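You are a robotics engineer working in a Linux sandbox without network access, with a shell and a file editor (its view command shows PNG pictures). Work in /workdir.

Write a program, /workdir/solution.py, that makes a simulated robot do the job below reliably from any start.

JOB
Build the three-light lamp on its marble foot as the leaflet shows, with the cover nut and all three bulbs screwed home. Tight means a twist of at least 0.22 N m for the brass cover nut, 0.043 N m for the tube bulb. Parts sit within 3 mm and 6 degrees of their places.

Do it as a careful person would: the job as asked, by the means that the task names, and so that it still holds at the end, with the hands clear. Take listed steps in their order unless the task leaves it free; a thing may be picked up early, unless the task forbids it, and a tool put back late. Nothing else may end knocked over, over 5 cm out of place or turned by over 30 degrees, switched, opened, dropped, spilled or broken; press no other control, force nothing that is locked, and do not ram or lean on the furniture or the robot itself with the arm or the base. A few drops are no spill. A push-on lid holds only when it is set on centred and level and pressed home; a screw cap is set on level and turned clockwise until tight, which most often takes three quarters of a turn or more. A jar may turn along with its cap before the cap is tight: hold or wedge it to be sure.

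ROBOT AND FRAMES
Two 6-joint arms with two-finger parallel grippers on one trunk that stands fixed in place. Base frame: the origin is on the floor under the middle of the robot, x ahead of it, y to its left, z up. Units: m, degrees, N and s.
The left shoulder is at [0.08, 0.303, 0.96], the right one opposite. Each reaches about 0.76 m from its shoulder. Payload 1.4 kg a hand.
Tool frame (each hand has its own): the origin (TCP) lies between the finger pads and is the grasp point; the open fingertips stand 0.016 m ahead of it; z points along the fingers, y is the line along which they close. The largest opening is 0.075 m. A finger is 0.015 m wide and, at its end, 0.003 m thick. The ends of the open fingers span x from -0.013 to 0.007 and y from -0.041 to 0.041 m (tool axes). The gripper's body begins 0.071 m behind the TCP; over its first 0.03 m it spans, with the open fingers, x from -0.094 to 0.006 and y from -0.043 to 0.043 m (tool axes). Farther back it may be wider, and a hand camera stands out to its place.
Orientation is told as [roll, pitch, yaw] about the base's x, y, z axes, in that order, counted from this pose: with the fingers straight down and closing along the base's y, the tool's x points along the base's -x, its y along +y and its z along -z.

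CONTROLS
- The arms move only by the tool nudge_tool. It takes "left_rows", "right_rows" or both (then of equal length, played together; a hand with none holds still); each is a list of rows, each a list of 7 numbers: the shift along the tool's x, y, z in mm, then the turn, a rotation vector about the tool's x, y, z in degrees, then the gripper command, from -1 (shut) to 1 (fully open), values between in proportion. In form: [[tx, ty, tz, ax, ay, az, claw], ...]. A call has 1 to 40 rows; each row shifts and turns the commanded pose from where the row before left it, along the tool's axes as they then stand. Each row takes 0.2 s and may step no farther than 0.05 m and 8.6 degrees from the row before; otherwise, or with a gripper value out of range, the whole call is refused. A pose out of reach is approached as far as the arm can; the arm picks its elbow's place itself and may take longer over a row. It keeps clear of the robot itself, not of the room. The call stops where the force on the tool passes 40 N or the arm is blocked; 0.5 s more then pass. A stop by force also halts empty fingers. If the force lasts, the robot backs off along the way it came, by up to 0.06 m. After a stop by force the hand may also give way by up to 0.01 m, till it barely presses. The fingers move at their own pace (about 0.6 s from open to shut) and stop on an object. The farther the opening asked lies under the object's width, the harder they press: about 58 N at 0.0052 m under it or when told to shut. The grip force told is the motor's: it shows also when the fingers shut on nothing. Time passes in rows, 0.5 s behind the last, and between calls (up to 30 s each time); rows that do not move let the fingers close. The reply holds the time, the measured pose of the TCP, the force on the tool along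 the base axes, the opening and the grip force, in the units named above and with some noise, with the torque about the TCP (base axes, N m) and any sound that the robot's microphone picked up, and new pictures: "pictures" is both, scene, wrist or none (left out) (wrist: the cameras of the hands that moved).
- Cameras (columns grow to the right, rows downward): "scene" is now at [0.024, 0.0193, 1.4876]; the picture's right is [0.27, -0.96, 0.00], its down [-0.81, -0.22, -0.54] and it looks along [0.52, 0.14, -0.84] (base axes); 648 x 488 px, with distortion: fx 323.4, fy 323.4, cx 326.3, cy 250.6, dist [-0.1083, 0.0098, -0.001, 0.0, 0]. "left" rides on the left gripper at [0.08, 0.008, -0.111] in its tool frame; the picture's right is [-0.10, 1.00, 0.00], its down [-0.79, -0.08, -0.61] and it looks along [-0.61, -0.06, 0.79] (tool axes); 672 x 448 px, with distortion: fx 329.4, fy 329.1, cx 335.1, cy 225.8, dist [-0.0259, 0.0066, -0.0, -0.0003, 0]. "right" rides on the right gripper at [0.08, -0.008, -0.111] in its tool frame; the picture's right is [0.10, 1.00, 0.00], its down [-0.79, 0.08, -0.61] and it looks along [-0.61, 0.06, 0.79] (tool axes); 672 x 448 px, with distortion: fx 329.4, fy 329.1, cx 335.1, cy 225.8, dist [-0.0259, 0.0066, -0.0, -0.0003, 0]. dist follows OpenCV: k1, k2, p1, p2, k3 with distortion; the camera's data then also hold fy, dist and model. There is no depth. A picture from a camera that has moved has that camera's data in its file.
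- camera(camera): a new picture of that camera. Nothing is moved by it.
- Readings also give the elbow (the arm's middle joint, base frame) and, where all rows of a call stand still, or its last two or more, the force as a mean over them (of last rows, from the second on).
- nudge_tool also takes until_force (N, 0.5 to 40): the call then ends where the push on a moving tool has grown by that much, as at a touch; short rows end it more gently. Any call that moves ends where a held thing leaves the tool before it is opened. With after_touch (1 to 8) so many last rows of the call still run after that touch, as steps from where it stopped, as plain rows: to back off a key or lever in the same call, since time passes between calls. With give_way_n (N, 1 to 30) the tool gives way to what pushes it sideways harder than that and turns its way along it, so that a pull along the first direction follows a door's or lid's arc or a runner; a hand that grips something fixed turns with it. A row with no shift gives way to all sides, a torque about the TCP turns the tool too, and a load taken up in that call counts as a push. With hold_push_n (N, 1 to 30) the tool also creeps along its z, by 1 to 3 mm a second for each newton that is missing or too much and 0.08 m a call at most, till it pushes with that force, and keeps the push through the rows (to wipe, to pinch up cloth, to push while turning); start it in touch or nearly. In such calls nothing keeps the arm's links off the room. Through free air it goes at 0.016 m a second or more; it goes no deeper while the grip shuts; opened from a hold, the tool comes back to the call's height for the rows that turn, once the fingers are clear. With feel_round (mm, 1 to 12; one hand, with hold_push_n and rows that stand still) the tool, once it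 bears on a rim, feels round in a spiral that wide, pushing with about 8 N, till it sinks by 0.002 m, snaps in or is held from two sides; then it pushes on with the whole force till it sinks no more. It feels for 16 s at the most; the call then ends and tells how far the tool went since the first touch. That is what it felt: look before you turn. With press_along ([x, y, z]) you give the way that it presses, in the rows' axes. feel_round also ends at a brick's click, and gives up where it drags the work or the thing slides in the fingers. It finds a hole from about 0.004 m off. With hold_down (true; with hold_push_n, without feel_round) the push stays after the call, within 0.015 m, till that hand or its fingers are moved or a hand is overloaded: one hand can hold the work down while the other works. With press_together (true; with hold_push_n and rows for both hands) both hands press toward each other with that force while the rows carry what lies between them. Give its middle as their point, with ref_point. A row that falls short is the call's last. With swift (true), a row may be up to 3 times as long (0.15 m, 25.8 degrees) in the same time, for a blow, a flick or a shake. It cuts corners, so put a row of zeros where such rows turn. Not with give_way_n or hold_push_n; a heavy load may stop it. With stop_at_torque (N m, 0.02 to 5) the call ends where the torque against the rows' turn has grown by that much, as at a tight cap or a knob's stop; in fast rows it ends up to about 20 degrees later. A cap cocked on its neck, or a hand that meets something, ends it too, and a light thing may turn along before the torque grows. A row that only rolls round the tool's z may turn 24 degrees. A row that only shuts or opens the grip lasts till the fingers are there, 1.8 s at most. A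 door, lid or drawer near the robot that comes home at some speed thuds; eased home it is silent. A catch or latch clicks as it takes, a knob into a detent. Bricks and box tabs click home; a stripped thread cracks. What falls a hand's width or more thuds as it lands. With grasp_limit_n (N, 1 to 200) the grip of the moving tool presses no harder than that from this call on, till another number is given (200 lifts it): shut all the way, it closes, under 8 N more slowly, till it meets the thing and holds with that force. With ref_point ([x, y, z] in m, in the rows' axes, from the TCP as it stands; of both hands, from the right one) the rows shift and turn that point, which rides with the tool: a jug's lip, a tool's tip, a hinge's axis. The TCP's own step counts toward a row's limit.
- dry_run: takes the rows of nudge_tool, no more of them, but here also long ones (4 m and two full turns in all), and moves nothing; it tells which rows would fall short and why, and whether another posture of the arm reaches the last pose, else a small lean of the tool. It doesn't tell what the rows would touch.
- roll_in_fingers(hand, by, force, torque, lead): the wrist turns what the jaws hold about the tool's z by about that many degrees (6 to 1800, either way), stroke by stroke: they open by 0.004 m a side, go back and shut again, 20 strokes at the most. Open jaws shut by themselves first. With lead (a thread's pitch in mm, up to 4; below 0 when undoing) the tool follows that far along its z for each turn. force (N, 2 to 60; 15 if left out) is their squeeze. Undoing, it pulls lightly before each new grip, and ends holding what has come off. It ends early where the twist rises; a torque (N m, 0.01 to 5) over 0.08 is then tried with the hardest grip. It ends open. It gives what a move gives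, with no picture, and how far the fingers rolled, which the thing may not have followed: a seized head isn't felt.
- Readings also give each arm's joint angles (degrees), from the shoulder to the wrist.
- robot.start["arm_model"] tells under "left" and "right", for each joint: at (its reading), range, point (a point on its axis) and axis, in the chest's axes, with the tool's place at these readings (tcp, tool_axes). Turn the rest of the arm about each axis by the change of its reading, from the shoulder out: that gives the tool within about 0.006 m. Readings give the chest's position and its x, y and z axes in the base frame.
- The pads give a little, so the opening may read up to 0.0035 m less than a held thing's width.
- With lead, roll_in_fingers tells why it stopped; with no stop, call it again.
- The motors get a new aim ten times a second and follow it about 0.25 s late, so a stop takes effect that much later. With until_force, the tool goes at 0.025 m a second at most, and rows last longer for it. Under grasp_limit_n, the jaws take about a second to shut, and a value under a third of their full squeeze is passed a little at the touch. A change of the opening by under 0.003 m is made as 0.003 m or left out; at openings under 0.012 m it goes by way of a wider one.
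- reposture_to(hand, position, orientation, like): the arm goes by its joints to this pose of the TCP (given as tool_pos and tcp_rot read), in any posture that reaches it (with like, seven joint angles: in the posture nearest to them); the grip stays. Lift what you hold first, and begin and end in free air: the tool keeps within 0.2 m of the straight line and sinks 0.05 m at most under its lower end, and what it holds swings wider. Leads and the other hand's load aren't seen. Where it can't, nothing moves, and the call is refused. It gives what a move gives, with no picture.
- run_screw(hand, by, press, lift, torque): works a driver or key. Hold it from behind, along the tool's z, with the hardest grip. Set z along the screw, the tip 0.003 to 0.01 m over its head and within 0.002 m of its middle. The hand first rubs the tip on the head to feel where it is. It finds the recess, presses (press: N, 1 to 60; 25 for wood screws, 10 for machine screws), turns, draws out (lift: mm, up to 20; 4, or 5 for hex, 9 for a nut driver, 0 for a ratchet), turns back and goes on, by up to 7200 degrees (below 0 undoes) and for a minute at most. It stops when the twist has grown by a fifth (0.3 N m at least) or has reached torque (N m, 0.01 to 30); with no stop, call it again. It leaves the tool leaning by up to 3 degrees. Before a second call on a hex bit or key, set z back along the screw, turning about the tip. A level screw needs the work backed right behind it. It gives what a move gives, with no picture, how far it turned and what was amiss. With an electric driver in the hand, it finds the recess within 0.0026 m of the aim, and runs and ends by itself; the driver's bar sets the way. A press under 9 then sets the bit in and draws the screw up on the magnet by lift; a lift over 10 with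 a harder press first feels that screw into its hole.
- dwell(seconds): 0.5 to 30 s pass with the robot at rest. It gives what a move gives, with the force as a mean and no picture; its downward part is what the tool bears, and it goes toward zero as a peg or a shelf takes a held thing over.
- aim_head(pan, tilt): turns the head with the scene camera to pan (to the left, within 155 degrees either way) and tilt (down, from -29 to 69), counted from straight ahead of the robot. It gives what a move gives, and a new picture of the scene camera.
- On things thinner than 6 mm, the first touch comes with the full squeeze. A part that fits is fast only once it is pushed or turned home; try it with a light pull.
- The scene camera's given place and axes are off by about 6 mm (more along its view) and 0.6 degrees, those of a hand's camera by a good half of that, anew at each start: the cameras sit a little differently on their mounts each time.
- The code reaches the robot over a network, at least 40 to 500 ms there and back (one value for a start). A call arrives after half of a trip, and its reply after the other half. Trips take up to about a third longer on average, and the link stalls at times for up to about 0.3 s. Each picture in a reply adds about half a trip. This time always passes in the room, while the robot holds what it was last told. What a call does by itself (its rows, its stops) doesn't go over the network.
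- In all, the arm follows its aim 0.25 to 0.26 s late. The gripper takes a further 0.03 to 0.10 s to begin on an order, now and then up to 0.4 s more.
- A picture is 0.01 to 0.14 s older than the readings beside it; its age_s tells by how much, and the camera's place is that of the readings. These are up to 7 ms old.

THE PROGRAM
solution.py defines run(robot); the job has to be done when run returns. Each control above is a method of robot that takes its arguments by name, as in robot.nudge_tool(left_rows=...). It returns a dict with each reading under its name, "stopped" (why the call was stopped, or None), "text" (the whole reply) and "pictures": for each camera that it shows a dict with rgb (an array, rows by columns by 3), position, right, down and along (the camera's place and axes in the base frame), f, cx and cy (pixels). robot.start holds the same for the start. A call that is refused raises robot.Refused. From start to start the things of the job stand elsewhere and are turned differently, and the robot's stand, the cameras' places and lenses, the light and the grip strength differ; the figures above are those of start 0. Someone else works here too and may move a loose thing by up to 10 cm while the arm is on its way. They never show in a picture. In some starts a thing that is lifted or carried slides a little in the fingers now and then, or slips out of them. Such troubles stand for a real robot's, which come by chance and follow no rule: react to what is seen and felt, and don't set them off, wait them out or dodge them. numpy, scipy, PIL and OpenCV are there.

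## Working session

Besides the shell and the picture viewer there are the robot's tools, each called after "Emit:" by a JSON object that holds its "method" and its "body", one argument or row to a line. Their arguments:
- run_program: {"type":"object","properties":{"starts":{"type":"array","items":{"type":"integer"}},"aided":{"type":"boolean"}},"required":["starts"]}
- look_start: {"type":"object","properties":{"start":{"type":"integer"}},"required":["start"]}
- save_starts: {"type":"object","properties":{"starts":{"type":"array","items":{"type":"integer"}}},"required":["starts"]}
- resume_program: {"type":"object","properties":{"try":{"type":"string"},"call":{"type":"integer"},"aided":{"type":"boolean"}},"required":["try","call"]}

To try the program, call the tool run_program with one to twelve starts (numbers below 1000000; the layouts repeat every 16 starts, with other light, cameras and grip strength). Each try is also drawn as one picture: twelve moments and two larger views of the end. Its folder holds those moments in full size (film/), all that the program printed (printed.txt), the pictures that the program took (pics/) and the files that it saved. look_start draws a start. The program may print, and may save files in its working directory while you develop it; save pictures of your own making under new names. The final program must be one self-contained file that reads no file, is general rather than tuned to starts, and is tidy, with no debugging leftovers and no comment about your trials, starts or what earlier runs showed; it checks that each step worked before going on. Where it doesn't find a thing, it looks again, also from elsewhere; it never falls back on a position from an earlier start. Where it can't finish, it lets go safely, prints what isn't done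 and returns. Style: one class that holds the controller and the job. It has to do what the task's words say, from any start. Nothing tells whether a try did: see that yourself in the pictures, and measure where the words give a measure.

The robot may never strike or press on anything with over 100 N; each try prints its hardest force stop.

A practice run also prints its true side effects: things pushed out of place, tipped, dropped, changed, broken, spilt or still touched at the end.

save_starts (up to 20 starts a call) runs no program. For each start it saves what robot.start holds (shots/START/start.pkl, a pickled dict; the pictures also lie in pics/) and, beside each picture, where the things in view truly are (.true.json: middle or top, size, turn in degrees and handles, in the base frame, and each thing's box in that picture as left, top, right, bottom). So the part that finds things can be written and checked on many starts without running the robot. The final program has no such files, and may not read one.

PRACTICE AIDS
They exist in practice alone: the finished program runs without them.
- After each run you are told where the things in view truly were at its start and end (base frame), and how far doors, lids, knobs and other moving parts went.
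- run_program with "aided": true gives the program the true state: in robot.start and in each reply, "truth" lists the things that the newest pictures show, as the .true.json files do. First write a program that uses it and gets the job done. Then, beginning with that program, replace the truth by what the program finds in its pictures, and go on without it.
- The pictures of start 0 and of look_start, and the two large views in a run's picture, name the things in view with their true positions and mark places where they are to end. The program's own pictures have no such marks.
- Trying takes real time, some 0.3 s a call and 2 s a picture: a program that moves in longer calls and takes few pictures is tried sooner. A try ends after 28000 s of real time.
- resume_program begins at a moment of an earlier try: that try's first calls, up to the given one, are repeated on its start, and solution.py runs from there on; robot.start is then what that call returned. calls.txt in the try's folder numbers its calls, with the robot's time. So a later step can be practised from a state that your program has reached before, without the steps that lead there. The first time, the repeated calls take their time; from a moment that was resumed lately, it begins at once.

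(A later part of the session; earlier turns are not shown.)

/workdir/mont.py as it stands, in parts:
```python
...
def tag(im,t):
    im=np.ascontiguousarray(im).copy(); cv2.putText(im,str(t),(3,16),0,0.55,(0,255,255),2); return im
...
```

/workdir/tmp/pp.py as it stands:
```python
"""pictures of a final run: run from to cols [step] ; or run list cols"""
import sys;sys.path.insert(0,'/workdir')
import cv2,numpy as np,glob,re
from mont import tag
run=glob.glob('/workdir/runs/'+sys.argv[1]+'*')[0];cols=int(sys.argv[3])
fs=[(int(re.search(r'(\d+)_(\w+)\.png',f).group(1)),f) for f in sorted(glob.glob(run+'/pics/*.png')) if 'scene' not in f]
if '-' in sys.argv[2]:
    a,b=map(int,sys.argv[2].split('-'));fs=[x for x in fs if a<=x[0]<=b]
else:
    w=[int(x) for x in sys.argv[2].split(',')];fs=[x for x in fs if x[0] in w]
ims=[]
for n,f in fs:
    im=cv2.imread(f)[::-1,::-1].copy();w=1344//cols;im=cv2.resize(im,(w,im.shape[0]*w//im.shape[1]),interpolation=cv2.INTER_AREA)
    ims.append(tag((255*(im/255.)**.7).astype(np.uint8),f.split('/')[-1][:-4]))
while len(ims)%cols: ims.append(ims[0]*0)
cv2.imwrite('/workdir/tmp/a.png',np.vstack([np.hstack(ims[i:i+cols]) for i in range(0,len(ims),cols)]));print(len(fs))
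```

View /workdir/tmp/a.png

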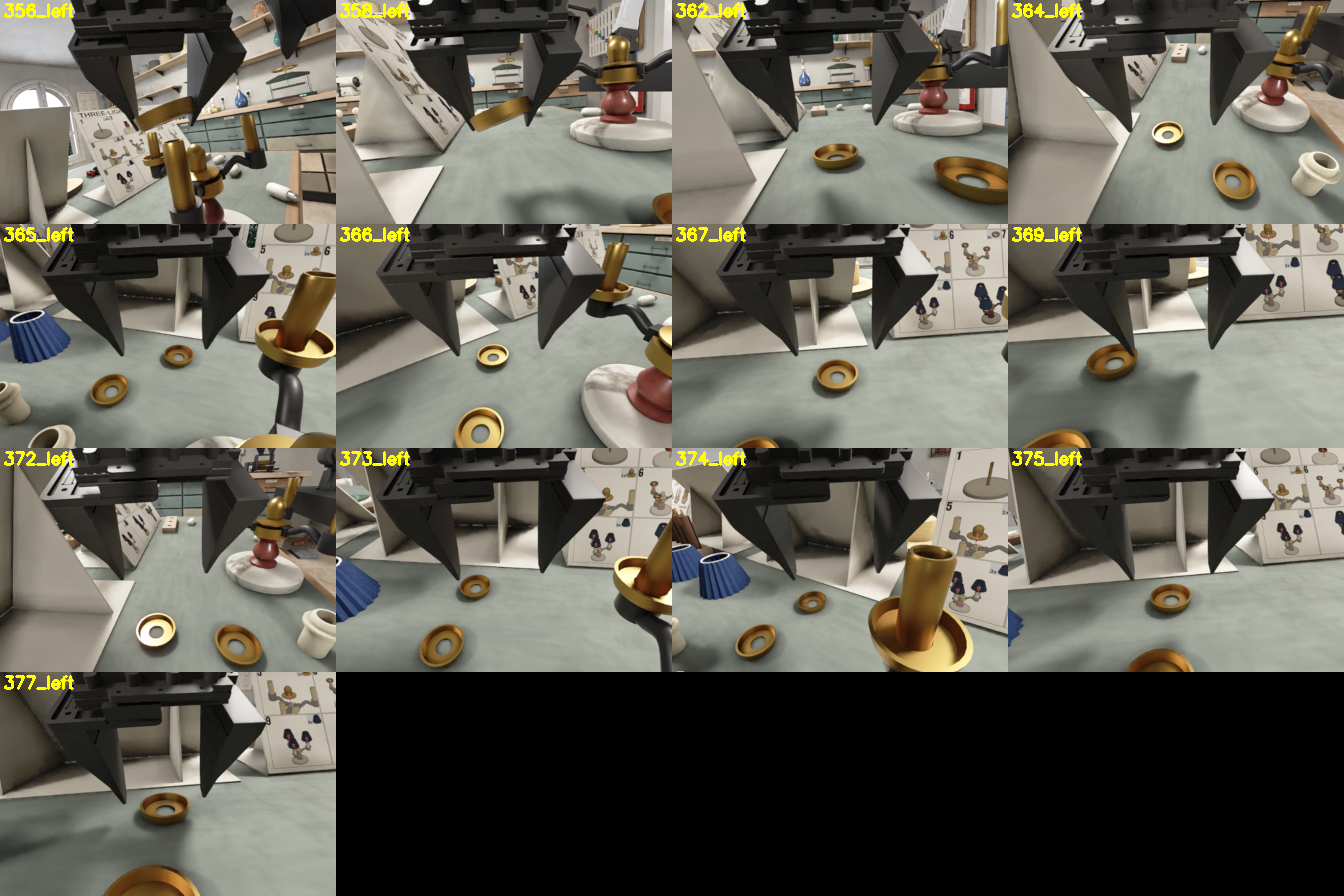

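```bash
cd /workdir && cp solution.py tmp/solution_045.py && rm -rf src_045 && cp -r src src_045 && cmp solution.py final.py && grep -c "workdir\|devrun\|pickle" solution.py
```

```text
0
```

Emit:
{"method": "run_program", "body": {
  "starts": [145,146,147,148,152,153,154,155,156,157]
}}

```text
start 145: the program ran to its end; ended at 1586 s after 672 calls; force stops 0; side effects: none; picture: runs/045_start145/film.png
truly, at the start (base frame, m): marble lamp foot middle [0.383, 0.036, 0.799], turned -89.0 degrees; turned red column middle [0.468, -0.108, 0.769], turned -114.0 degrees; brass arm hub middle [0.38, -0.143, 0.751], turned 23.0 degrees; black lamp arm middle [0.27, -0.296, 0.78], turned -90.0 degrees; brass drip cup middle [0.281, 0.19, 0.745], turned -69.0 degrees; cream candle sleeve middle [0.262, 0.09, 0.765], turned -103.0 degrees; indigo candle shade middle [0.25, 0.501, 0.775], turned 17.0 degrees; black lamp arm middle [0.269, -0.203, 0.78], turned 179.0 degrees; brass drip cup middle [0.367, 0.188, 0.745], turned 44.0 degrees; cream candle sleeve middle [0.236, 0.276, 0.765], turned -125.0 degrees; indigo candle shade middle [0.392, 0.45, 0.775], turned -98.0 degrees; black lamp arm middle [0.396, -0.342, 0.78], turned -84.0 degrees; brass drip cup middle [0.47, 0.154, 0.745], turned -84.0 degrees; cream candle sleeve middle [0.315, 0.292, 0.765], turned -63.0 degrees; indigo candle shade middle [0.422, 0.303, 0.775], turned -86.0 degrees; brass cover nut middle [0.249, -0.001, 0.761], turned -11.0 degrees
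truly, at the end (base frame, m): marble lamp foot middle [0.366, 0.0, 0.799], turned 6.0 degrees; turned red column middle [0.366, 0.0, 0.793], turned -7.0 degrees; brass arm hub middle [0.366, 0.0, 0.833], turned -50.0 degrees; black lamp arm middle [0.319, -0.037, 0.87], turned -142.0 degrees; brass drip cup middle [0.454, -0.033, 0.861], turned -105.0 degrees; cream candle sleeve middle [0.292, -0.059, 0.884], turned -23.0 degrees; indigo candle shade middle [0.456, -0.033, 0.928], turned -104.0 degrees; black lamp arm middle [0.356, 0.059, 0.87], turned 100.0 degrees; indigo candle shade middle [0.292, -0.06, 0.928], turned -180.0 degrees; black lamp arm middle [0.422, -0.021, 0.87], turned -20.0 degrees; brass drip cup middle [0.292, -0.059, 0.861], turned -163.0 degrees; cream candle sleeve middle [0.455, -0.033, 0.884], turned -164.0 degrees; indigo candle shade middle [0.35, 0.093, 0.928], turned -117.0 degrees; brass cover nut middle [0.366, 0.0, 0.866], turned -14.0 degrees; tube bulb middle [0.35, 0.093, 0.925], turned -94.0 degrees; tube bulb middle [0.292, -0.059, 0.925], turned -27.0 degrees
Setback: the column slipped out of the fingers.
The lamp is built.

start 146: the program ran to its end; ended at 1735 s after 706 calls; force stops 0; side effects: none; picture: runs/045_start146/film.png
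truly, at the start (base frame, m): marble lamp foot middle [0.48, 0.18, 0.799], turned -90.0 degrees; turned red column middle [0.403, 0.033, 0.769], turned 48.0 degrees; brass arm hub middle [0.319, 0.047, 0.751], turned 5.0 degrees; black lamp arm middle [0.427, -0.183, 0.78], turned 45.0 degrees; brass drip cup middle [0.354, 0.13, 0.745], turned 54.0 degrees; cream candle sleeve middle [0.362, 0.4, 0.765], turned 45.0 degrees; indigo candle shade middle [0.36, 0.648, 0.775], turned 109.0 degrees; black lamp arm middle [0.304, -0.108, 0.78], turned -80.0 degrees; brass drip cup middle [0.437, 0.335, 0.745], turned 19.0 degrees; cream candle sleeve middle [0.348, 0.33, 0.765], turned -10.0 degrees; indigo candle shade middle [0.521, 0.606, 0.775], turned 148.0 degrees; black lamp arm middle [0.513, -0.138, 0.78], turned 86.0 degrees; brass drip cup middle [0.526, 0.302, 0.745], turned -121.0 degrees; cream candle sleeve middle [0.314, 0.266, 0.765], turned 154.0 degrees; indigo candle shade middle [0.542, 0.417, 0.775], turned -94.0 degrees; brass cover nut middle [0.375, -0.072, 0.761], turned 2.0 degrees
truly, at the end (base frame, m): marble lamp foot middle [0.362, 0.023, 0.799], turned -69.0 degrees; turned red column middle [0.362, 0.023, 0.793], turned 67.0 degrees; brass arm hub middle [0.362, 0.023, 0.833], turned 111.0 degrees; black lamp arm middle [0.353, -0.036, 0.87], turned -99.0 degrees; brass drip cup middle [0.347, -0.07, 0.861], turned -16.0 degrees; indigo candle shade middle [0.286, 0.081, 0.928], turned 71.0 degrees; black lamp arm middle [0.417, 0.045, 0.87], turned 22.0 degrees; cream candle sleeve middle [0.347, -0.071, 0.884], turned -89.0 degrees; indigo candle shade middle [0.347, -0.072, 0.928], turned 80.0 degrees; indigo candle shade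 middle [0.451, 0.059, 0.928], turned -124.0 degrees; brass cover nut middle [0.362, 0.023, 0.866], turned 2.0 degrees; tube bulb middle [0.347, -0.071, 0.925], turned -114.0 degrees; tube bulb middle [0.45, 0.059, 0.925], turned 29.0 degrees; tube bulb middle [0.287, 0.081, 0.925], turned -160.0 degrees; three-hole bulb holder middle [0.575, -0.165, 0.75], turned -90.0 degrees
Setback: the bulb lies otherwise than was thought.
Setback: the cup isn't where it was.
Setback: the bulb lies otherwise than was thought.
The lamp is built.

start 147: the program ran to its end; ended at 710 s after 257 calls; force stops 0; side effects: none; picture: runs/045_start147/film.png
truly, at the start (base frame, m): marble lamp foot middle [0.423, 0.057, 0.799], turned -178.0 degrees; turned red column middle [0.368, -0.149, 0.769], turned -87.0 degrees; brass arm hub middle [0.281, -0.143, 0.751], turned -58.0 degrees; black lamp arm middle [0.283, -0.294, 0.78], turned -84.0 degrees; brass drip cup middle [0.342, 0.189, 0.745], turned 166.0 degrees; cream candle sleeve middle [0.302, 0.095, 0.765], turned 65.0 degrees; indigo candle shade middle [0.311, 0.53, 0.775], turned 48.0 degrees; black lamp arm middle [0.324, -0.06, 0.78], turned 167.0 degrees; brass drip cup middle [0.236, 0.205, 0.745], turned 160.0 degrees; cream candle sleeve middle [0.301, 0.356, 0.765], turned 84.0 degrees; indigo candle shade middle [0.454, 0.496, 0.775], turned 87.0 degrees; black lamp arm middle [0.437, -0.387, 0.78], turned -79.0 degrees; brass drip cup middle [0.426, 0.191, 0.745], turned -84.0 degrees; cream candle sleeve middle [0.307, 0.257, 0.765], turned -6.0 degrees; indigo candle shade middle [0.491, 0.341, 0.775], turned -82.0 degrees; brass cover nut middle [0.469, -0.117, 0.761],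 turned 167.0 degrees
truly, at the end (base frame, m): marble lamp foot middle [0.348, -0.002, 0.799], turned -149.0 degrees; turned red column middle [0.348, -0.002, 0.793], turned -57.0 degrees; brass arm hub middle [0.348, -0.002, 0.833], turned -120.0 degrees; black lamp arm middle [0.295, 0.03, 0.868], turned 150.0 degrees; brass drip cup middle [0.342, 0.189, 0.745], turned 166.0 degrees; cream candle sleeve middle [0.302, 0.095, 0.765], turned 65.0 degrees; indigo candle shade middle [0.311, 0.53, 0.775], turned 48.0 degrees; black lamp arm middle [0.379, 0.311, 0.752], turned 33.0 degrees; brass drip cup middle [0.236, 0.205, 0.745], turned 160.0 degrees; cream candle sleeve middle [0.301, 0.356, 0.765], turned 84.0 degrees; indigo candle shade middle [0.454, 0.496, 0.775], turned 87.0 degrees; black lamp arm middle [0.401, 0.03, 0.868], turned 30.0 degrees; brass drip cup middle [0.426, 0.191, 0.745], turned -84.0 degrees; cream candle sleeve middle [0.307, 0.257, 0.765], turned -6.0 degrees; indigo candle shade middle [0.504, 0.357, 0.775], turned -84.0 degrees; brass cover nut middle [0.469, -0.117, 0.761], turned 167.0 degrees
Setback: the arm slipped out of the fingers.
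Setback: the arm has shifted in the fingers.
Setback: the arm has shifted in the fingers.
Setback: the arm isn't where it was.
Setback: the arm isn't where it was.
Setback: the arm has shifted in the fingers.
Setback: the arm slipped out of the fingers.
Setback: the arm has shifted in the fingers.
Setback: the arm has shifted in the fingers.
Not done: 1 x arm, 1 x nut, 3 x cup, 3 x sleeve, 3 x bulb, 3 x shade

start 148: the program ran to its end; ended at 1547 s after 646 calls; force stops 0; side effects: none; picture: runs/045_start148/film.png
truly, at the start (base frame, m): marble lamp foot middle [0.446, 0.015, 0.799], turned -10.0 degrees; turned red column middle [0.475, -0.136, 0.769], turned -84.0 degrees; brass arm hub middle [0.375, -0.153, 0.751], turned 60.0 degrees; black lamp arm middle [0.297, 0.009, 0.78], turned -172.0 degrees; brass drip cup middle [0.312, 0.188, 0.745], turned -137.0 degrees; cream candle sleeve middle [0.283, 0.083, 0.765], turned -71.0 degrees; indigo candle shade middle [0.325, 0.519, 0.775], turned -19.0 degrees; black lamp arm middle [0.296, -0.281, 0.78], turned -19.0 degrees; brass drip cup middle [0.363, 0.356, 0.745], turned 44.0 degrees; cream candle sleeve middle [0.269, 0.307, 0.765], turned 59.0 degrees; indigo candle shade middle [0.473, 0.498, 0.775], turned 161.0 degrees; black lamp arm middle [0.421, -0.276, 0.78], turned 90.0 degrees; brass drip cup middle [0.397, 0.166, 0.745], turned -103.0 degrees; cream candle sleeve middle [0.455, 0.235, 0.765], turned -94.0 degrees; indigo candle shade middle [0.488, 0.345, 0.775], turned -95.0 degrees; brass cover nut middle [0.258, -0.197, 0.761], turned 137.0 degrees
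truly, at the end (base frame, m): marble lamp foot middle [0.344, 0.0, 0.799], turned 33.0 degrees; turned red column middle [0.343, 0.0, 0.793], turned -42.0 degrees; brass arm hub middle [0.344, 0.0, 0.833], turned 132.0 degrees; black lamp arm middle [0.389, 0.038, 0.87], turned 39.0 degrees; brass drip cup middle [0.361, -0.094, 0.861], turned 114.0 degrees; indigo candle shade middle [0.416, 0.06, 0.928], turned -37.0 degrees; black lamp arm middle [0.354, -0.059, 0.87], turned -80.0 degrees; cream candle sleeve middle [0.416, 0.06, 0.884], turned 95.0 degrees; indigo candle shade middle [0.362, -0.094, 0.928], turned 91.0 degrees; black lamp arm middle [0.287, 0.018, 0.87], turned 162.0 degrees; brass drip cup middle [0.416, 0.06, 0.861], turned 166.0 degrees; cream candle sleeve middle [0.361, -0.094, 0.884], turned -178.0 degrees; indigo candle shade middle [0.253, 0.028, 0.928], turned 172.0 degrees; brass cover nut middle [0.344, 0.0, 0.866], turned 8.0 degrees; tube bulb middle [0.253, 0.029, 0.925], turned 169.0 degrees; tube bulb middle [0.36, -0.094, 0.925], turned -145.0 degrees
Setback: the shade slipped out of the fingers.
The lamp is built.

start 152: the program ran to its end; ended at 1640 s after 694 calls; force stops 0; side effects: none; picture: runs/045_start152/film.png
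truly, at the start (base frame, m): marble lamp foot middle [0.568, 0.111, 0.799], turned 168.0 degrees; turned red column middle [0.482, -0.037, 0.769], turned -163.0 degrees; brass arm hub middle [0.368, -0.072, 0.751], turned 18.0 degrees; black lamp arm middle [0.391, -0.34, 0.78], turned 17.0 degrees; brass drip cup middle [0.435, 0.194, 0.745], turned 99.0 degrees; cream candle sleeve middle [0.393, 0.275, 0.765], turned -9.0 degrees; indigo candle shade middle [0.439, 0.547, 0.775], turned -91.0 degrees; black lamp arm middle [0.441, -0.174, 0.78], turned -30.0 degrees; brass drip cup middle [0.529, 0.245, 0.745], turned -94.0 degrees; cream candle sleeve middle [0.388, 0.365, 0.765], turned -103.0 degrees; indigo candle shade middle [0.589, 0.536, 0.775], turned -8.0 degrees; black lamp arm middle [0.54, -0.176, 0.78], turned -67.0 degrees; brass drip cup middle [0.604, 0.262, 0.745], turned -87.0 degrees; cream candle sleeve middle [0.491, 0.329, 0.765], turned -29.0 degrees; indigo candle shade middle [0.588, 0.374, 0.775], turned -99.0 degrees; brass cover nut middle [0.417, 0.067, 0.761], turned -151.0 degrees
truly, at the end (base frame, m): marble lamp foot middle [0.413, 0.042, 0.799], turned 176.0 degrees; turned red column middle [0.413, 0.042, 0.793], turned -124.0 degrees; brass arm hub middle [0.413, 0.042, 0.833], turned -20.0 degrees; black lamp arm middle [0.375, 0.087, 0.87], turned 131.0 degrees; brass drip cup middle [0.352, 0.113, 0.861], turned 71.0 degrees; indigo candle shade middle [0.382, -0.048, 0.928], turned -150.0 degrees; black lamp arm middle [0.472, 0.053, 0.87], turned 12.0 degrees; brass drip cup middle [0.507, 0.06, 0.861], turned -144.0 degrees; indigo candle shade middle [0.353, 0.113, 0.928], turned -38.0 degrees; black lamp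 arm middle [0.393, -0.014, 0.87], turned -110.0 degrees; brass drip cup middle [0.381, -0.047, 0.861], turned -137.0 degrees; cream candle sleeve middle [0.381, -0.047, 0.884], turned -109.0 degrees; indigo candle shade middle [0.506, 0.059, 0.928], turned -129.0 degrees; brass cover nut middle [0.413, 0.042, 0.866], turned 137.0 degrees; tube bulb middle [0.506, 0.06, 0.925], turned 176.0 degrees; tube bulb middle [0.351, 0.113, 0.925], turned -112.0 degrees
The lamp is built.

start 153: the program ran to its end; ended at 1709 s after 712 calls; force stops 0; side effects: none; picture: runs/045_start153/film.png
truly, at the start (base frame, m): marble lamp foot middle [0.497, 0.104, 0.799], turned -90.0 degrees; turned red column middle [0.328, 0.063, 0.769], turned 130.0 degrees; brass arm hub middle [0.32, -0.152, 0.751], turned -145.0 degrees; black lamp arm middle [0.282, -0.322, 0.78], turned -114.0 degrees; brass drip cup middle [0.4, 0.326, 0.745], turned 133.0 degrees; cream candle sleeve middle [0.324, 0.302, 0.765], turned -112.0 degrees; indigo candle shade middle [0.357, 0.557, 0.775], turned -4.0 degrees; black lamp arm middle [0.478, -0.124, 0.78], turned -73.0 degrees; brass drip cup middle [0.468, 0.235, 0.745], turned -59.0 degrees; cream candle sleeve middle [0.353, 0.427, 0.765], turned -158.0 degrees; indigo candle shade middle [0.525, 0.485, 0.775], turned -73.0 degrees; black lamp arm middle [0.558, -0.112, 0.78], turned 100.0 degrees; brass drip cup middle [0.555, 0.223, 0.745], turned -84.0 degrees; cream candle sleeve middle [0.374, 0.136, 0.765], turned 99.0 degrees; indigo candle shade middle [0.534, 0.344, 0.775], turned -83.0 degrees; brass cover nut middle [0.332, -0.027, 0.761], turned -158.0 degrees
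truly, at the end (base frame, m): marble lamp foot middle [0.363, -0.04, 0.799], turned -72.0 degrees; turned red column middle [0.363, -0.04, 0.793], turned -48.0 degrees; brass arm hub middle [0.363, -0.04, 0.833], turned -141.0 degrees; black lamp arm middle [0.422, -0.032, 0.87], turned 8.0 degrees; brass drip cup middle [0.457, -0.027, 0.861], turned 81.0 degrees; indigo candle shade middle [0.304, 0.033, 0.928], turned -56.0 degrees; black lamp arm middle [0.341, -0.096, 0.87], turned -113.0 degrees; cream candle sleeve middle [0.328, -0.128, 0.884], turned 98.0 degrees; indigo candle shade middle [0.328, -0.129, 0.928], turned -136.0 degrees; black lamp arm middle [0.326, 0.006, 0.87], turned 129.0 degrees; brass drip cup middle [0.328, -0.128, 0.861], turned -148.0 degrees; indigo candle shade middle [0.458, -0.027, 0.928], turned -126.0 degrees; brass cover nut middle [0.363, -0.04, 0.866], turned -168.0 degrees; tube bulb middle [0.457, -0.027, 0.925], turned 179.0 degrees; tube bulb middle [0.327, -0.128, 0.925], turned 168.0 degrees; tube bulb middle [0.304, 0.033, 0.925], turned -74.0 degrees
Setback: the bulb isn't where it was.
Setback: the foot isn't where it was.
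The lamp is built.

start 154: the program ran to its end; ended at 1660 s after 641 calls; force stops 0; side effects: none; picture: runs/045_start154/film.png
truly, at the start (base frame, m): marble lamp foot middle [0.465, 0.057, 0.799], turned 98.0 degrees; turned red column middle [0.376, -0.255, 0.769], turned -42.0 degrees; brass arm hub middle [0.333, -0.053, 0.751], turned -123.0 degrees; black lamp arm middle [0.301, -0.229, 0.78], turned 80.0 degrees; brass drip cup middle [0.35, 0.255, 0.745], turned 132.0 degrees; cream candle sleeve middle [0.303, 0.614, 0.765], turned 86.0 degrees; indigo candle shade middle [0.322, 0.483, 0.775], turned -116.0 degrees; black lamp arm middle [0.466, -0.097, 0.78], turned 114.0 degrees; brass drip cup middle [0.379, 0.372, 0.745], turned 7.0 degrees; cream candle sleeve middle [0.328, 0.117, 0.765], turned -79.0 degrees; indigo candle shade middle [0.487, 0.524, 0.775], turned -166.0 degrees; black lamp arm middle [0.468, -0.247, 0.78], turned -86.0 degrees; brass drip cup middle [0.495, 0.254, 0.745], turned 165.0 degrees; cream candle sleeve middle [0.426, 0.172, 0.765], turned -107.0 degrees; indigo candle shade middle [0.484, 0.39, 0.775], turned -93.0 degrees; brass cover nut middle [0.248, -0.114, 0.761], turned 95.0 degrees
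truly, at the end (base frame, m): marble lamp foot middle [0.343, 0.02, 0.799], turned 147.0 degrees; turned red column middle [0.343, 0.019, 0.793], turned 12.0 degrees; brass arm hub middle [0.343, 0.019, 0.833], turned -100.0 degrees; black lamp arm middle [0.38, 0.066, 0.87], turned 52.0 degrees; brass drip cup middle [0.402, 0.094, 0.861], turned 24.0 degrees; cream candle sleeve middle [0.402, 0.094, 0.884], turned 27.0 degrees; indigo candle shade middle [0.402, 0.093, 0.928], turned -126.0 degrees; black lamp arm middle [0.284, 0.028, 0.87], turned 172.0 degrees; indigo candle shade middle [0.25, 0.034, 0.928], turned 146.0 degrees; black lamp arm middle [0.364, -0.036, 0.87], turned -69.0 degrees; brass drip cup middle [0.377, -0.069, 0.861], turned 116.0 degrees; cream candle sleeve middle [0.377, -0.069, 0.884], turned -55.0 degrees; indigo candle shade middle [0.377, -0.069, 0.928], turned -141.0 degrees; brass cover nut middle [0.343, 0.02, 0.866], turned -39.0 degrees; tube bulb middle [0.249, 0.033, 0.925], turned 61.0 degrees; tube bulb middle [0.402, 0.094, 0.925], turned -22.0 degrees
The lamp is built.

start 155: the program ran to its end; ended at 1906 s after 728 calls; force stops 0; side effects: none; picture: runs/045_start155/film.png
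truly, at the start (base frame, m): marble lamp foot middle [0.48, -0.02, 0.799], turned -90.0 degrees; turned red column middle [0.556, -0.18, 0.769], turned 3.0 degrees; brass arm hub middle [0.32, -0.276, 0.751], turned 28.0 degrees; black lamp arm middle [0.34, -0.411, 0.78], turned -88.0 degrees; brass drip cup middle [0.447, 0.104, 0.745], turned 74.0 degrees; cream candle sleeve middle [0.362, -0.057, 0.765], turned -102.0 degrees; indigo candle shade middle [0.355, 0.411, 0.775], turned 171.0 degrees; black lamp arm middle [0.46, -0.367, 0.78], turned 9.0 degrees; brass drip cup middle [0.526, 0.125, 0.745], turned 5.0 degrees; cream candle sleeve middle [0.409, 0.208, 0.765], turned 44.0 degrees; indigo candle shade middle [0.502, 0.413, 0.775], turned 138.0 degrees; black lamp arm middle [0.539, -0.12, 0.78], turned 3.0 degrees; brass drip cup middle [0.348, 0.037, 0.745], turned -10.0 degrees; cream candle sleeve middle [0.324, 0.249, 0.765], turned -3.0 degrees; indigo candle shade middle [0.532, 0.249, 0.775], turned -98.0 degrees; brass cover nut middle [0.452, -0.232, 0.761], turned 38.0 degrees
truly, at the end (base frame, m): marble lamp foot middle [0.367, 0.004, 0.799], turned 12.0 degrees; turned red column middle [0.367, 0.004, 0.793], turned -10.0 degrees; brass arm hub middle [0.367, 0.004, 0.833], turned -50.0 degrees; black lamp arm middle [0.423, -0.016, 0.87], turned -19.0 degrees; brass drip cup middle [0.457, -0.027, 0.861], turned 136.0 degrees; cream candle sleeve middle [0.457, -0.027, 0.884], turned -110.0 degrees; indigo candle shade middle [0.294, -0.056, 0.928], turned 61.0 degrees; black lamp arm middle [0.356, 0.063, 0.87], turned 102.0 degrees; cream candle sleeve middle [0.294, -0.056, 0.884], turned -45.0 degrees; indigo candle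 shade middle [0.457, -0.027, 0.928], turned 81.0 degrees; black lamp arm middle [0.321, -0.033, 0.87], turned -141.0 degrees; brass drip cup middle [0.294, -0.055, 0.861], turned -3.0 degrees; indigo candle shade middle [0.349, 0.097, 0.928], turned -133.0 degrees; brass cover nut middle [0.367, 0.004, 0.866], turned 123.0 degrees; tube bulb middle [0.348, 0.097, 0.925], turned -148.0 degrees; tube bulb middle [0.456, -0.027, 0.925], turned -148.0 degrees
The lamp is built.

start 156: the program ran to its end; ended at 1826 s after 656 calls; force stops 0; side effects: none; picture: runs/045_start156/film.png
truly, at the start (base frame, m): marble lamp foot middle [0.483, 0.049, 0.799], turned 2.0 degrees; turned red column middle [0.424, -0.417, 0.769], turned 128.0 degrees; brass arm hub middle [0.442, -0.109, 0.751], turned -4.0 degrees; black lamp arm middle [0.409, -0.325, 0.78], turned -32.0 degrees; brass drip cup middle [0.337, -0.013, 0.745], turned -57.0 degrees; cream candle sleeve middle [0.366, 0.172, 0.765], turned -53.0 degrees; indigo candle shade middle [0.343, 0.534, 0.775], turned -54.0 degrees; black lamp arm middle [0.573, -0.138, 0.78], turned 88.0 degrees; brass drip cup middle [0.454, 0.178, 0.745], turned -105.0 degrees; cream candle sleeve middle [0.389, 0.273, 0.765], turned -58.0 degrees; indigo candle shade middle [0.493, 0.525, 0.775], turned 178.0 degrees; black lamp arm middle [0.506, -0.22, 0.78], turned -75.0 degrees; brass drip cup middle [0.557, 0.24, 0.745], turned -80.0 degrees; cream candle sleeve middle [0.302, 0.29, 0.765], turned -167.0 degrees; indigo candle shade middle [0.509, 0.369, 0.775], turned 15.0 degrees; brass cover nut middle [0.37, -0.155, 0.761], turned -90.0 degrees
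truly, at the end (base frame, m): marble lamp foot middle [0.363, 0.011, 0.799], turned 111.0 degrees; turned red column middle [0.363, 0.011, 0.793], turned -122.0 degrees; brass arm hub middle [0.363, 0.011, 0.833], turned 80.0 degrees; black lamp arm middle [0.422, 0.002, 0.87], turned -8.0 degrees; brass drip cup middle [0.457, -0.003, 0.861], turned -15.0 degrees; cream candle sleeve middle [0.457, -0.002, 0.884], turned -2.0 degrees; indigo candle shade middle [0.328, 0.098, 0.928], turned -102.0 degrees; black lamp arm middle [0.326, -0.036, 0.87], turned -128.0 degrees; cream candle sleeve middle [0.305, -0.064, 0.884], turned -157.0 degrees; indigo candle shade middle [0.306, -0.063, 0.928], turned 100.0 degrees; black lamp arm middle [0.341, 0.066, 0.87], turned 112.0 degrees; brass drip cup middle [0.305, -0.064, 0.861], turned 163.0 degrees; indigo candle shade middle [0.458, -0.002, 0.928], turned -24.0 degrees; brass cover nut middle [0.363, 0.011, 0.866], turned -149.0 degrees; tube bulb middle [0.457, -0.002, 0.925], turned 3.0 degrees; tube bulb middle [0.305, -0.064, 0.925], turned -88.0 degrees
Setback: the nut slipped out of the fingers.
The lamp is built.

start 157: the program ran to its end; ended at 1596 s after 682 calls; force stops 0; side effects: none; picture: runs/045_start157/film.png
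truly, at the start (base frame, m): marble lamp foot middle [0.431, 0.076, 0.799], turned 173.0 degrees; turned red column middle [0.438, -0.426, 0.769], turned 50.0 degrees; brass arm hub middle [0.411, -0.166, 0.751], turned -105.0 degrees; black lamp arm middle [0.405, -0.247, 0.78], turned 176.0 degrees; brass drip cup middle [0.354, -0.077, 0.745], turned 51.0 degrees; cream candle sleeve middle [0.353, 0.32, 0.765], turned -108.0 degrees; indigo candle shade middle [0.363, 0.544, 0.775], turned 79.0 degrees; black lamp arm middle [0.551, -0.16, 0.78], turned -48.0 degrees; brass drip cup middle [0.403, 0.226, 0.745], turned 3.0 degrees; cream candle sleeve middle [0.343, 0.445, 0.765], turned -31.0 degrees; indigo candle shade middle [0.519, 0.487, 0.775], turned -115.0 degrees; black lamp arm middle [0.449, -0.328, 0.78], turned -49.0 degrees; brass drip cup middle [0.555, 0.209, 0.745], turned -115.0 degrees; cream candle sleeve middle [0.473, 0.225, 0.765], turned 72.0 degrees; indigo candle shade middle [0.538, 0.329, 0.775], turned -100.0 degrees; brass cover nut middle [0.452, -0.059, 0.761], turned -94.0 degrees
truly, at the end (base frame, m): marble lamp foot middle [0.362, 0.041, 0.799], turned -77.0 degrees; turned red column middle [0.362, 0.041, 0.793], turned 102.0 degrees; brass arm hub middle [0.362, 0.041, 0.833], turned -38.0 degrees; black lamp arm middle [0.339, 0.097, 0.87], turned 112.0 degrees; brass drip cup middle [0.303, -0.032, 0.861], turned -17.0 degrees; cream candle sleeve middle [0.456, 0.029, 0.884], turned -176.0 degrees; indigo candle shade middle [0.326, 0.128, 0.928], turned 51.0 degrees; black lamp arm middle [0.421, 0.034, 0.87], turned -7.0 degrees; indigo candle shade middle [0.304, -0.033, 0.928], turned 177.0 degrees; black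 lamp arm middle [0.325, -0.005, 0.87], turned -129.0 degrees; brass drip cup middle [0.456, 0.03, 0.861], turned -151.0 degrees; indigo candle shade middle [0.457, 0.028, 0.928], turned -138.0 degrees; brass cover nut middle [0.362, 0.041, 0.866], turned -110.0 degrees; tube bulb middle [0.303, -0.033, 0.925], turned 152.0 degrees; tube bulb middle [0.326, 0.129, 0.925], turned -79.0 degrees; tube bulb middle [0.456, 0.029, 0.925], turned 33.0 degrees
Setback: the arm slipped out of the fingers.
Setback: the arm can't be brought to its seat as it is held.
Setback: the bulb isn't where it was.
The lamp is built.
```

```bash
cd /workdir; cmp solution.py runs/045_start147/solution.py && echo same; python - <<'E'
import cv2,glob,numpy as np
from mont import tag
ims=[]
for r in sorted(glob.glob('runs/045_start*')):
    im=cv2.imread(sorted(glob.glob(r+'/film/*.png'))[-1]);h,w=im.shape[:2]
    im=im[int(.25*h):int(.8*h),int(.25*w):int(.85*w)];ims.append(tag(cv2.resize(im,(480,330),interpolation=cv2.INTER_CUBIC),r[-3:]))
while len(ims)%3: ims.append(ims[0]*0)
cv2.imwrite('tmp/ends.png',np.vstack([np.hstack(ims[i:i+3]) for i in range(0,len(ims),3)]))
E
ls runs/045_start147/pics | grep png | tail -75 | tr '\n' ' '
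```

```text
same
128_right.png 131_right.png 136_right.png 137_left.png 139_right.png 140_left.png 142_right.png 143_left.png 146_right.png 147_right.png 152_right.png 153_left.png 155_right.png 156_left.png 159_right.png 160_left.png 162_right.png 163_left.png 166_right.png 167_right.png 169_right.png 170_left.png 173_right.png 176_right.png 179_right.png 185_right.png 186_left.png 188_right.png 189_left.png 191_right.png 192_left.png 196_right.png 197_right.png 199_right.png 200_left.png 202_left.png 206_left.png 209_left.png 210_left.png 211_left.png 216_left.png 217_left.png 219_left.png 222_left.png 223_left.png 229_left.png 230_left.png 234_left.png 235_left.png 237_left.png 238_left.png 242_left.png 243_left.png 244_left.png 246_left.png 248_left.png 251_left.png 252_left.png 258_left.png 259_left.png 262_left.png 265_left.png 269_left.png 271_left.png 272_left.png 273_left.png 275_left.png 278_left.png 279_left.png 285_left.png 286_left.png 289_left.png 292_left.png 293_left.png 298_left.png 
```

View /workdir/tmp/ends.png

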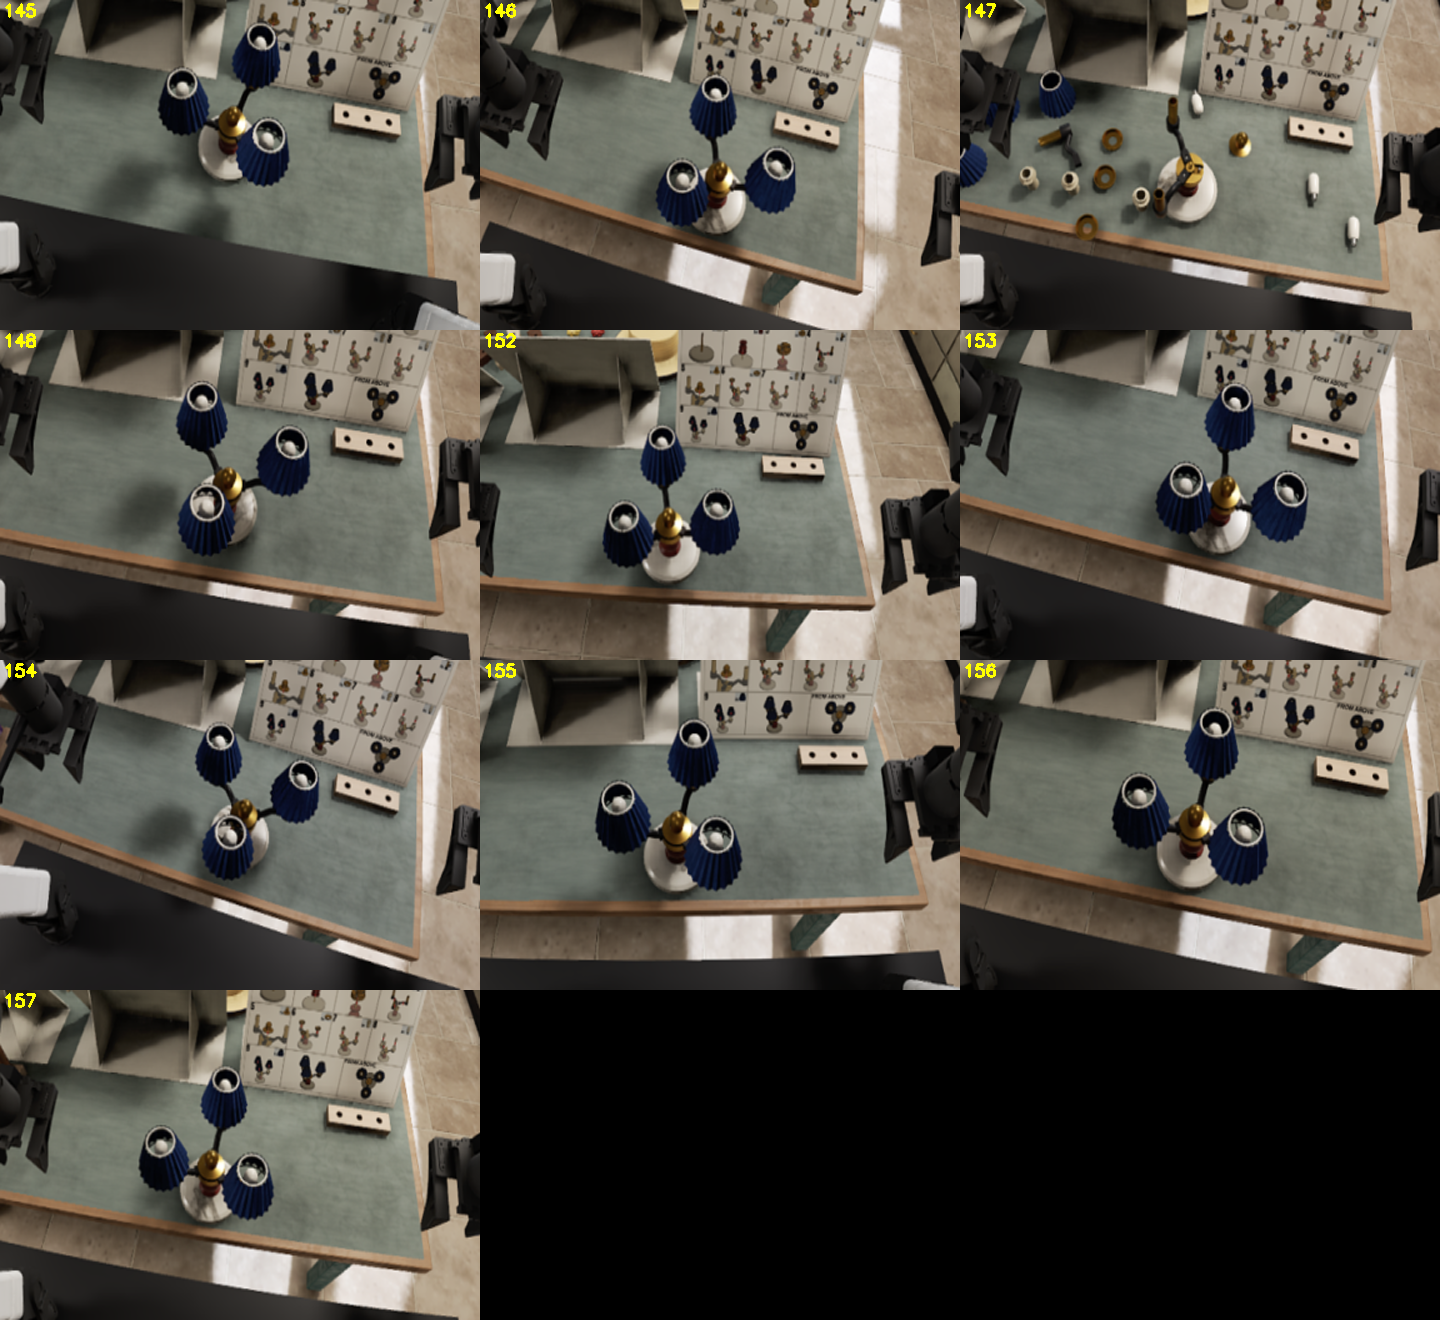

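View /workdir/runs/045_start147/film.png

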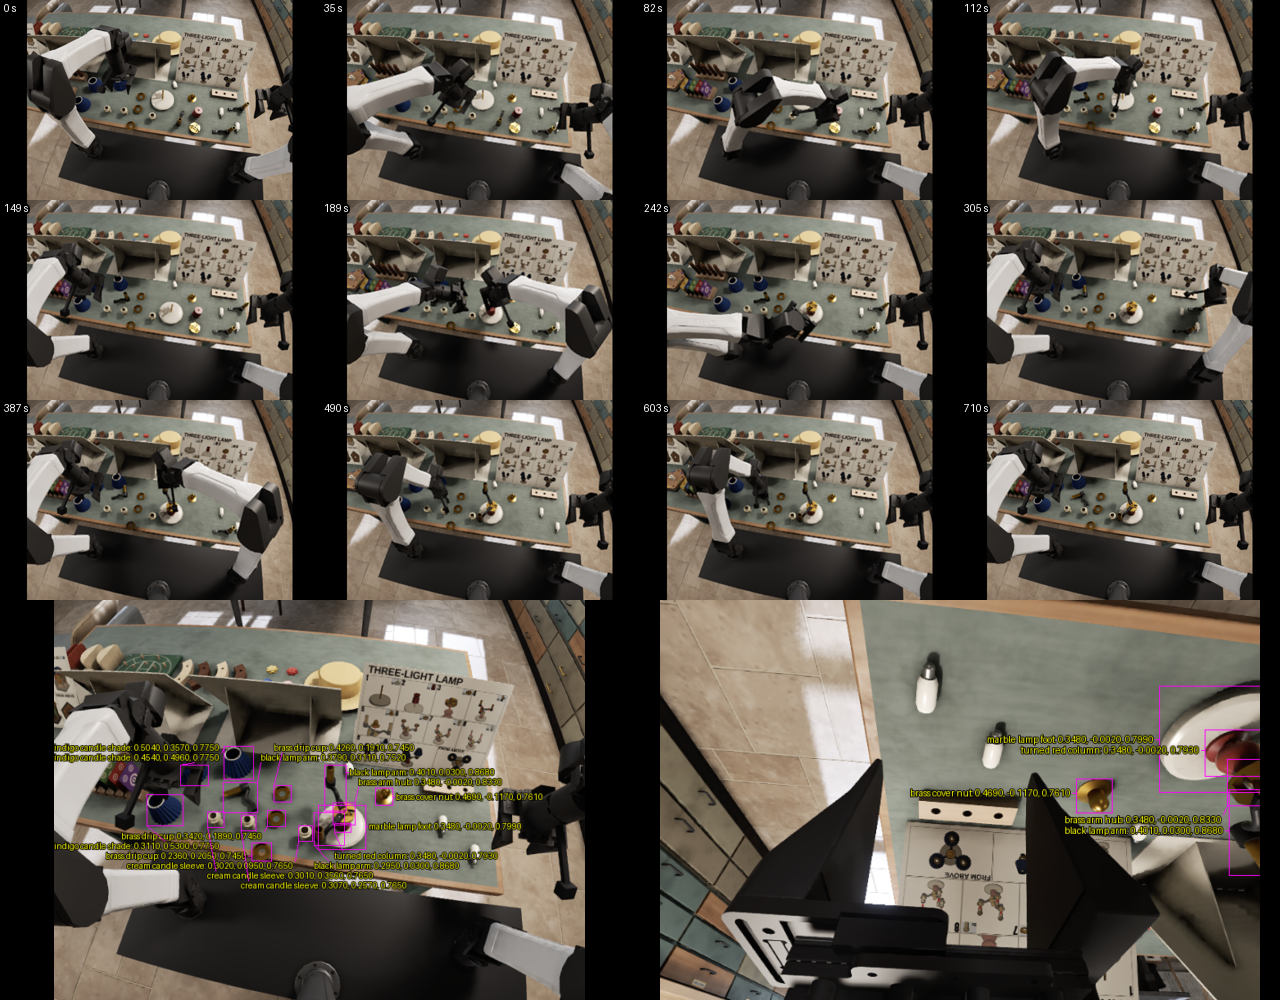

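```bash
cd /workdir && python tmp/pp.py 045_start147 202-298 7; grep -n -i "trial\|start [0-9]\|debug\|TODO\|truth\|print(" solution.py; grep -c "^class " solution.py; grep "^class \|^import\|^from" solution.py
```

```text
40
740:def footprint(shape, T):
817:    a, b = footprint(*a), footprint(*b)
827:        cells, heights = footprint(shape, T), carry(T, shape.corners)[:, 2] - TABLE
1323:        free = self.free | (distance_to(np.any([footprint(*thing) for thing in self.shapes()], 0)) < 0.012)
1381:        covered = np.any([footprint(*thing) for thing in things], 0)
1600:        edge = distance_to(~self.free | footprint(SHAPES["block"], self.loose("block")[0].T) if self.loose("block") else ~self.free)
1605:                gap = distance_to(footprint(SHAPES[part.kind], part.T))[cells]
2221:                print(f"Setback: {setback}.")
2234:            print("Not done: the lamp's foot wasn't found.")
2240:        print("Not done: " + ", ".join(f"{count} x {kind}" for kind, count in left.items()) if left else "The lamp is built.")
3
from collections import Counter
from contextlib import suppress
from itertools import takewhile
from types import SimpleNamespace as Record
import cv2
import numpy as np
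from scipy import linalg, ndimage, sparse
from scipy.spatial import cKDTree
from scipy.spatial.transform import Rotation
class Shape:
class Setback(Exception):
class LampBuilder:
```

View /workdir/tmp/a.png

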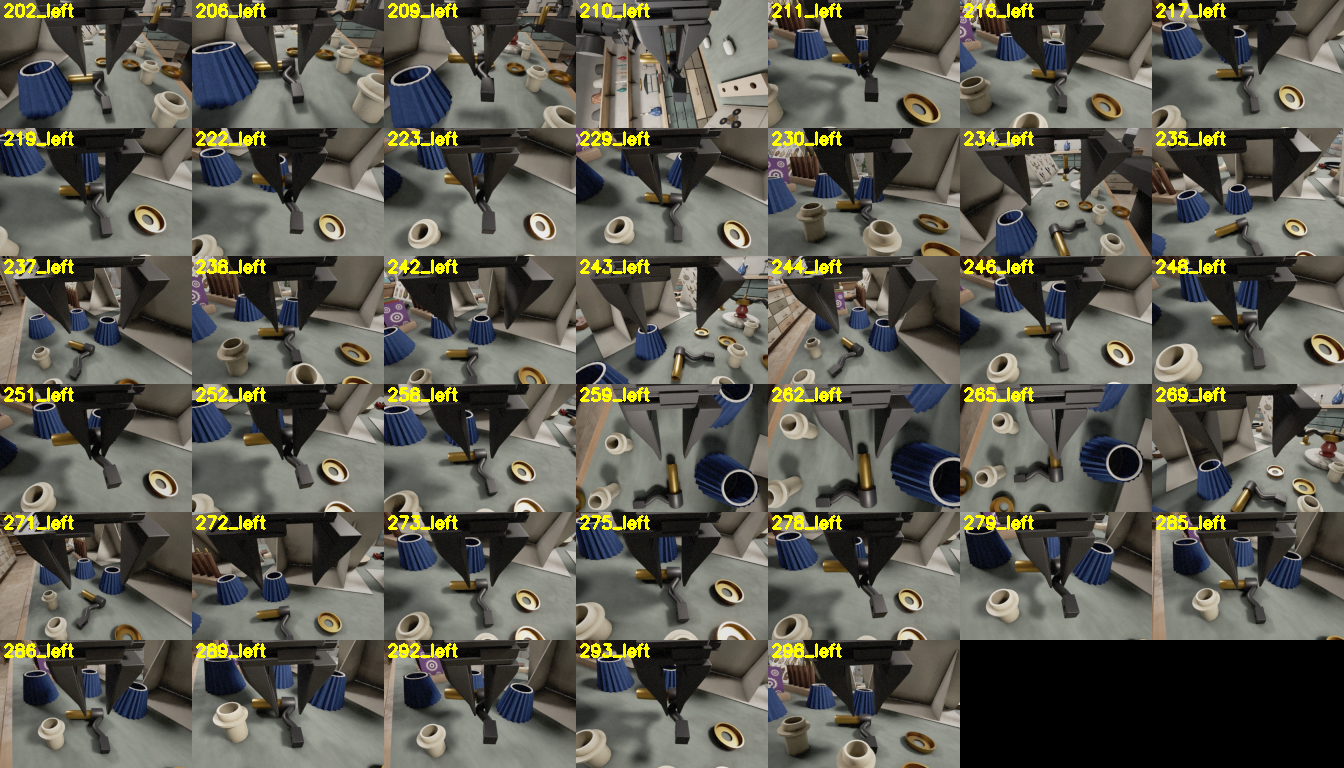

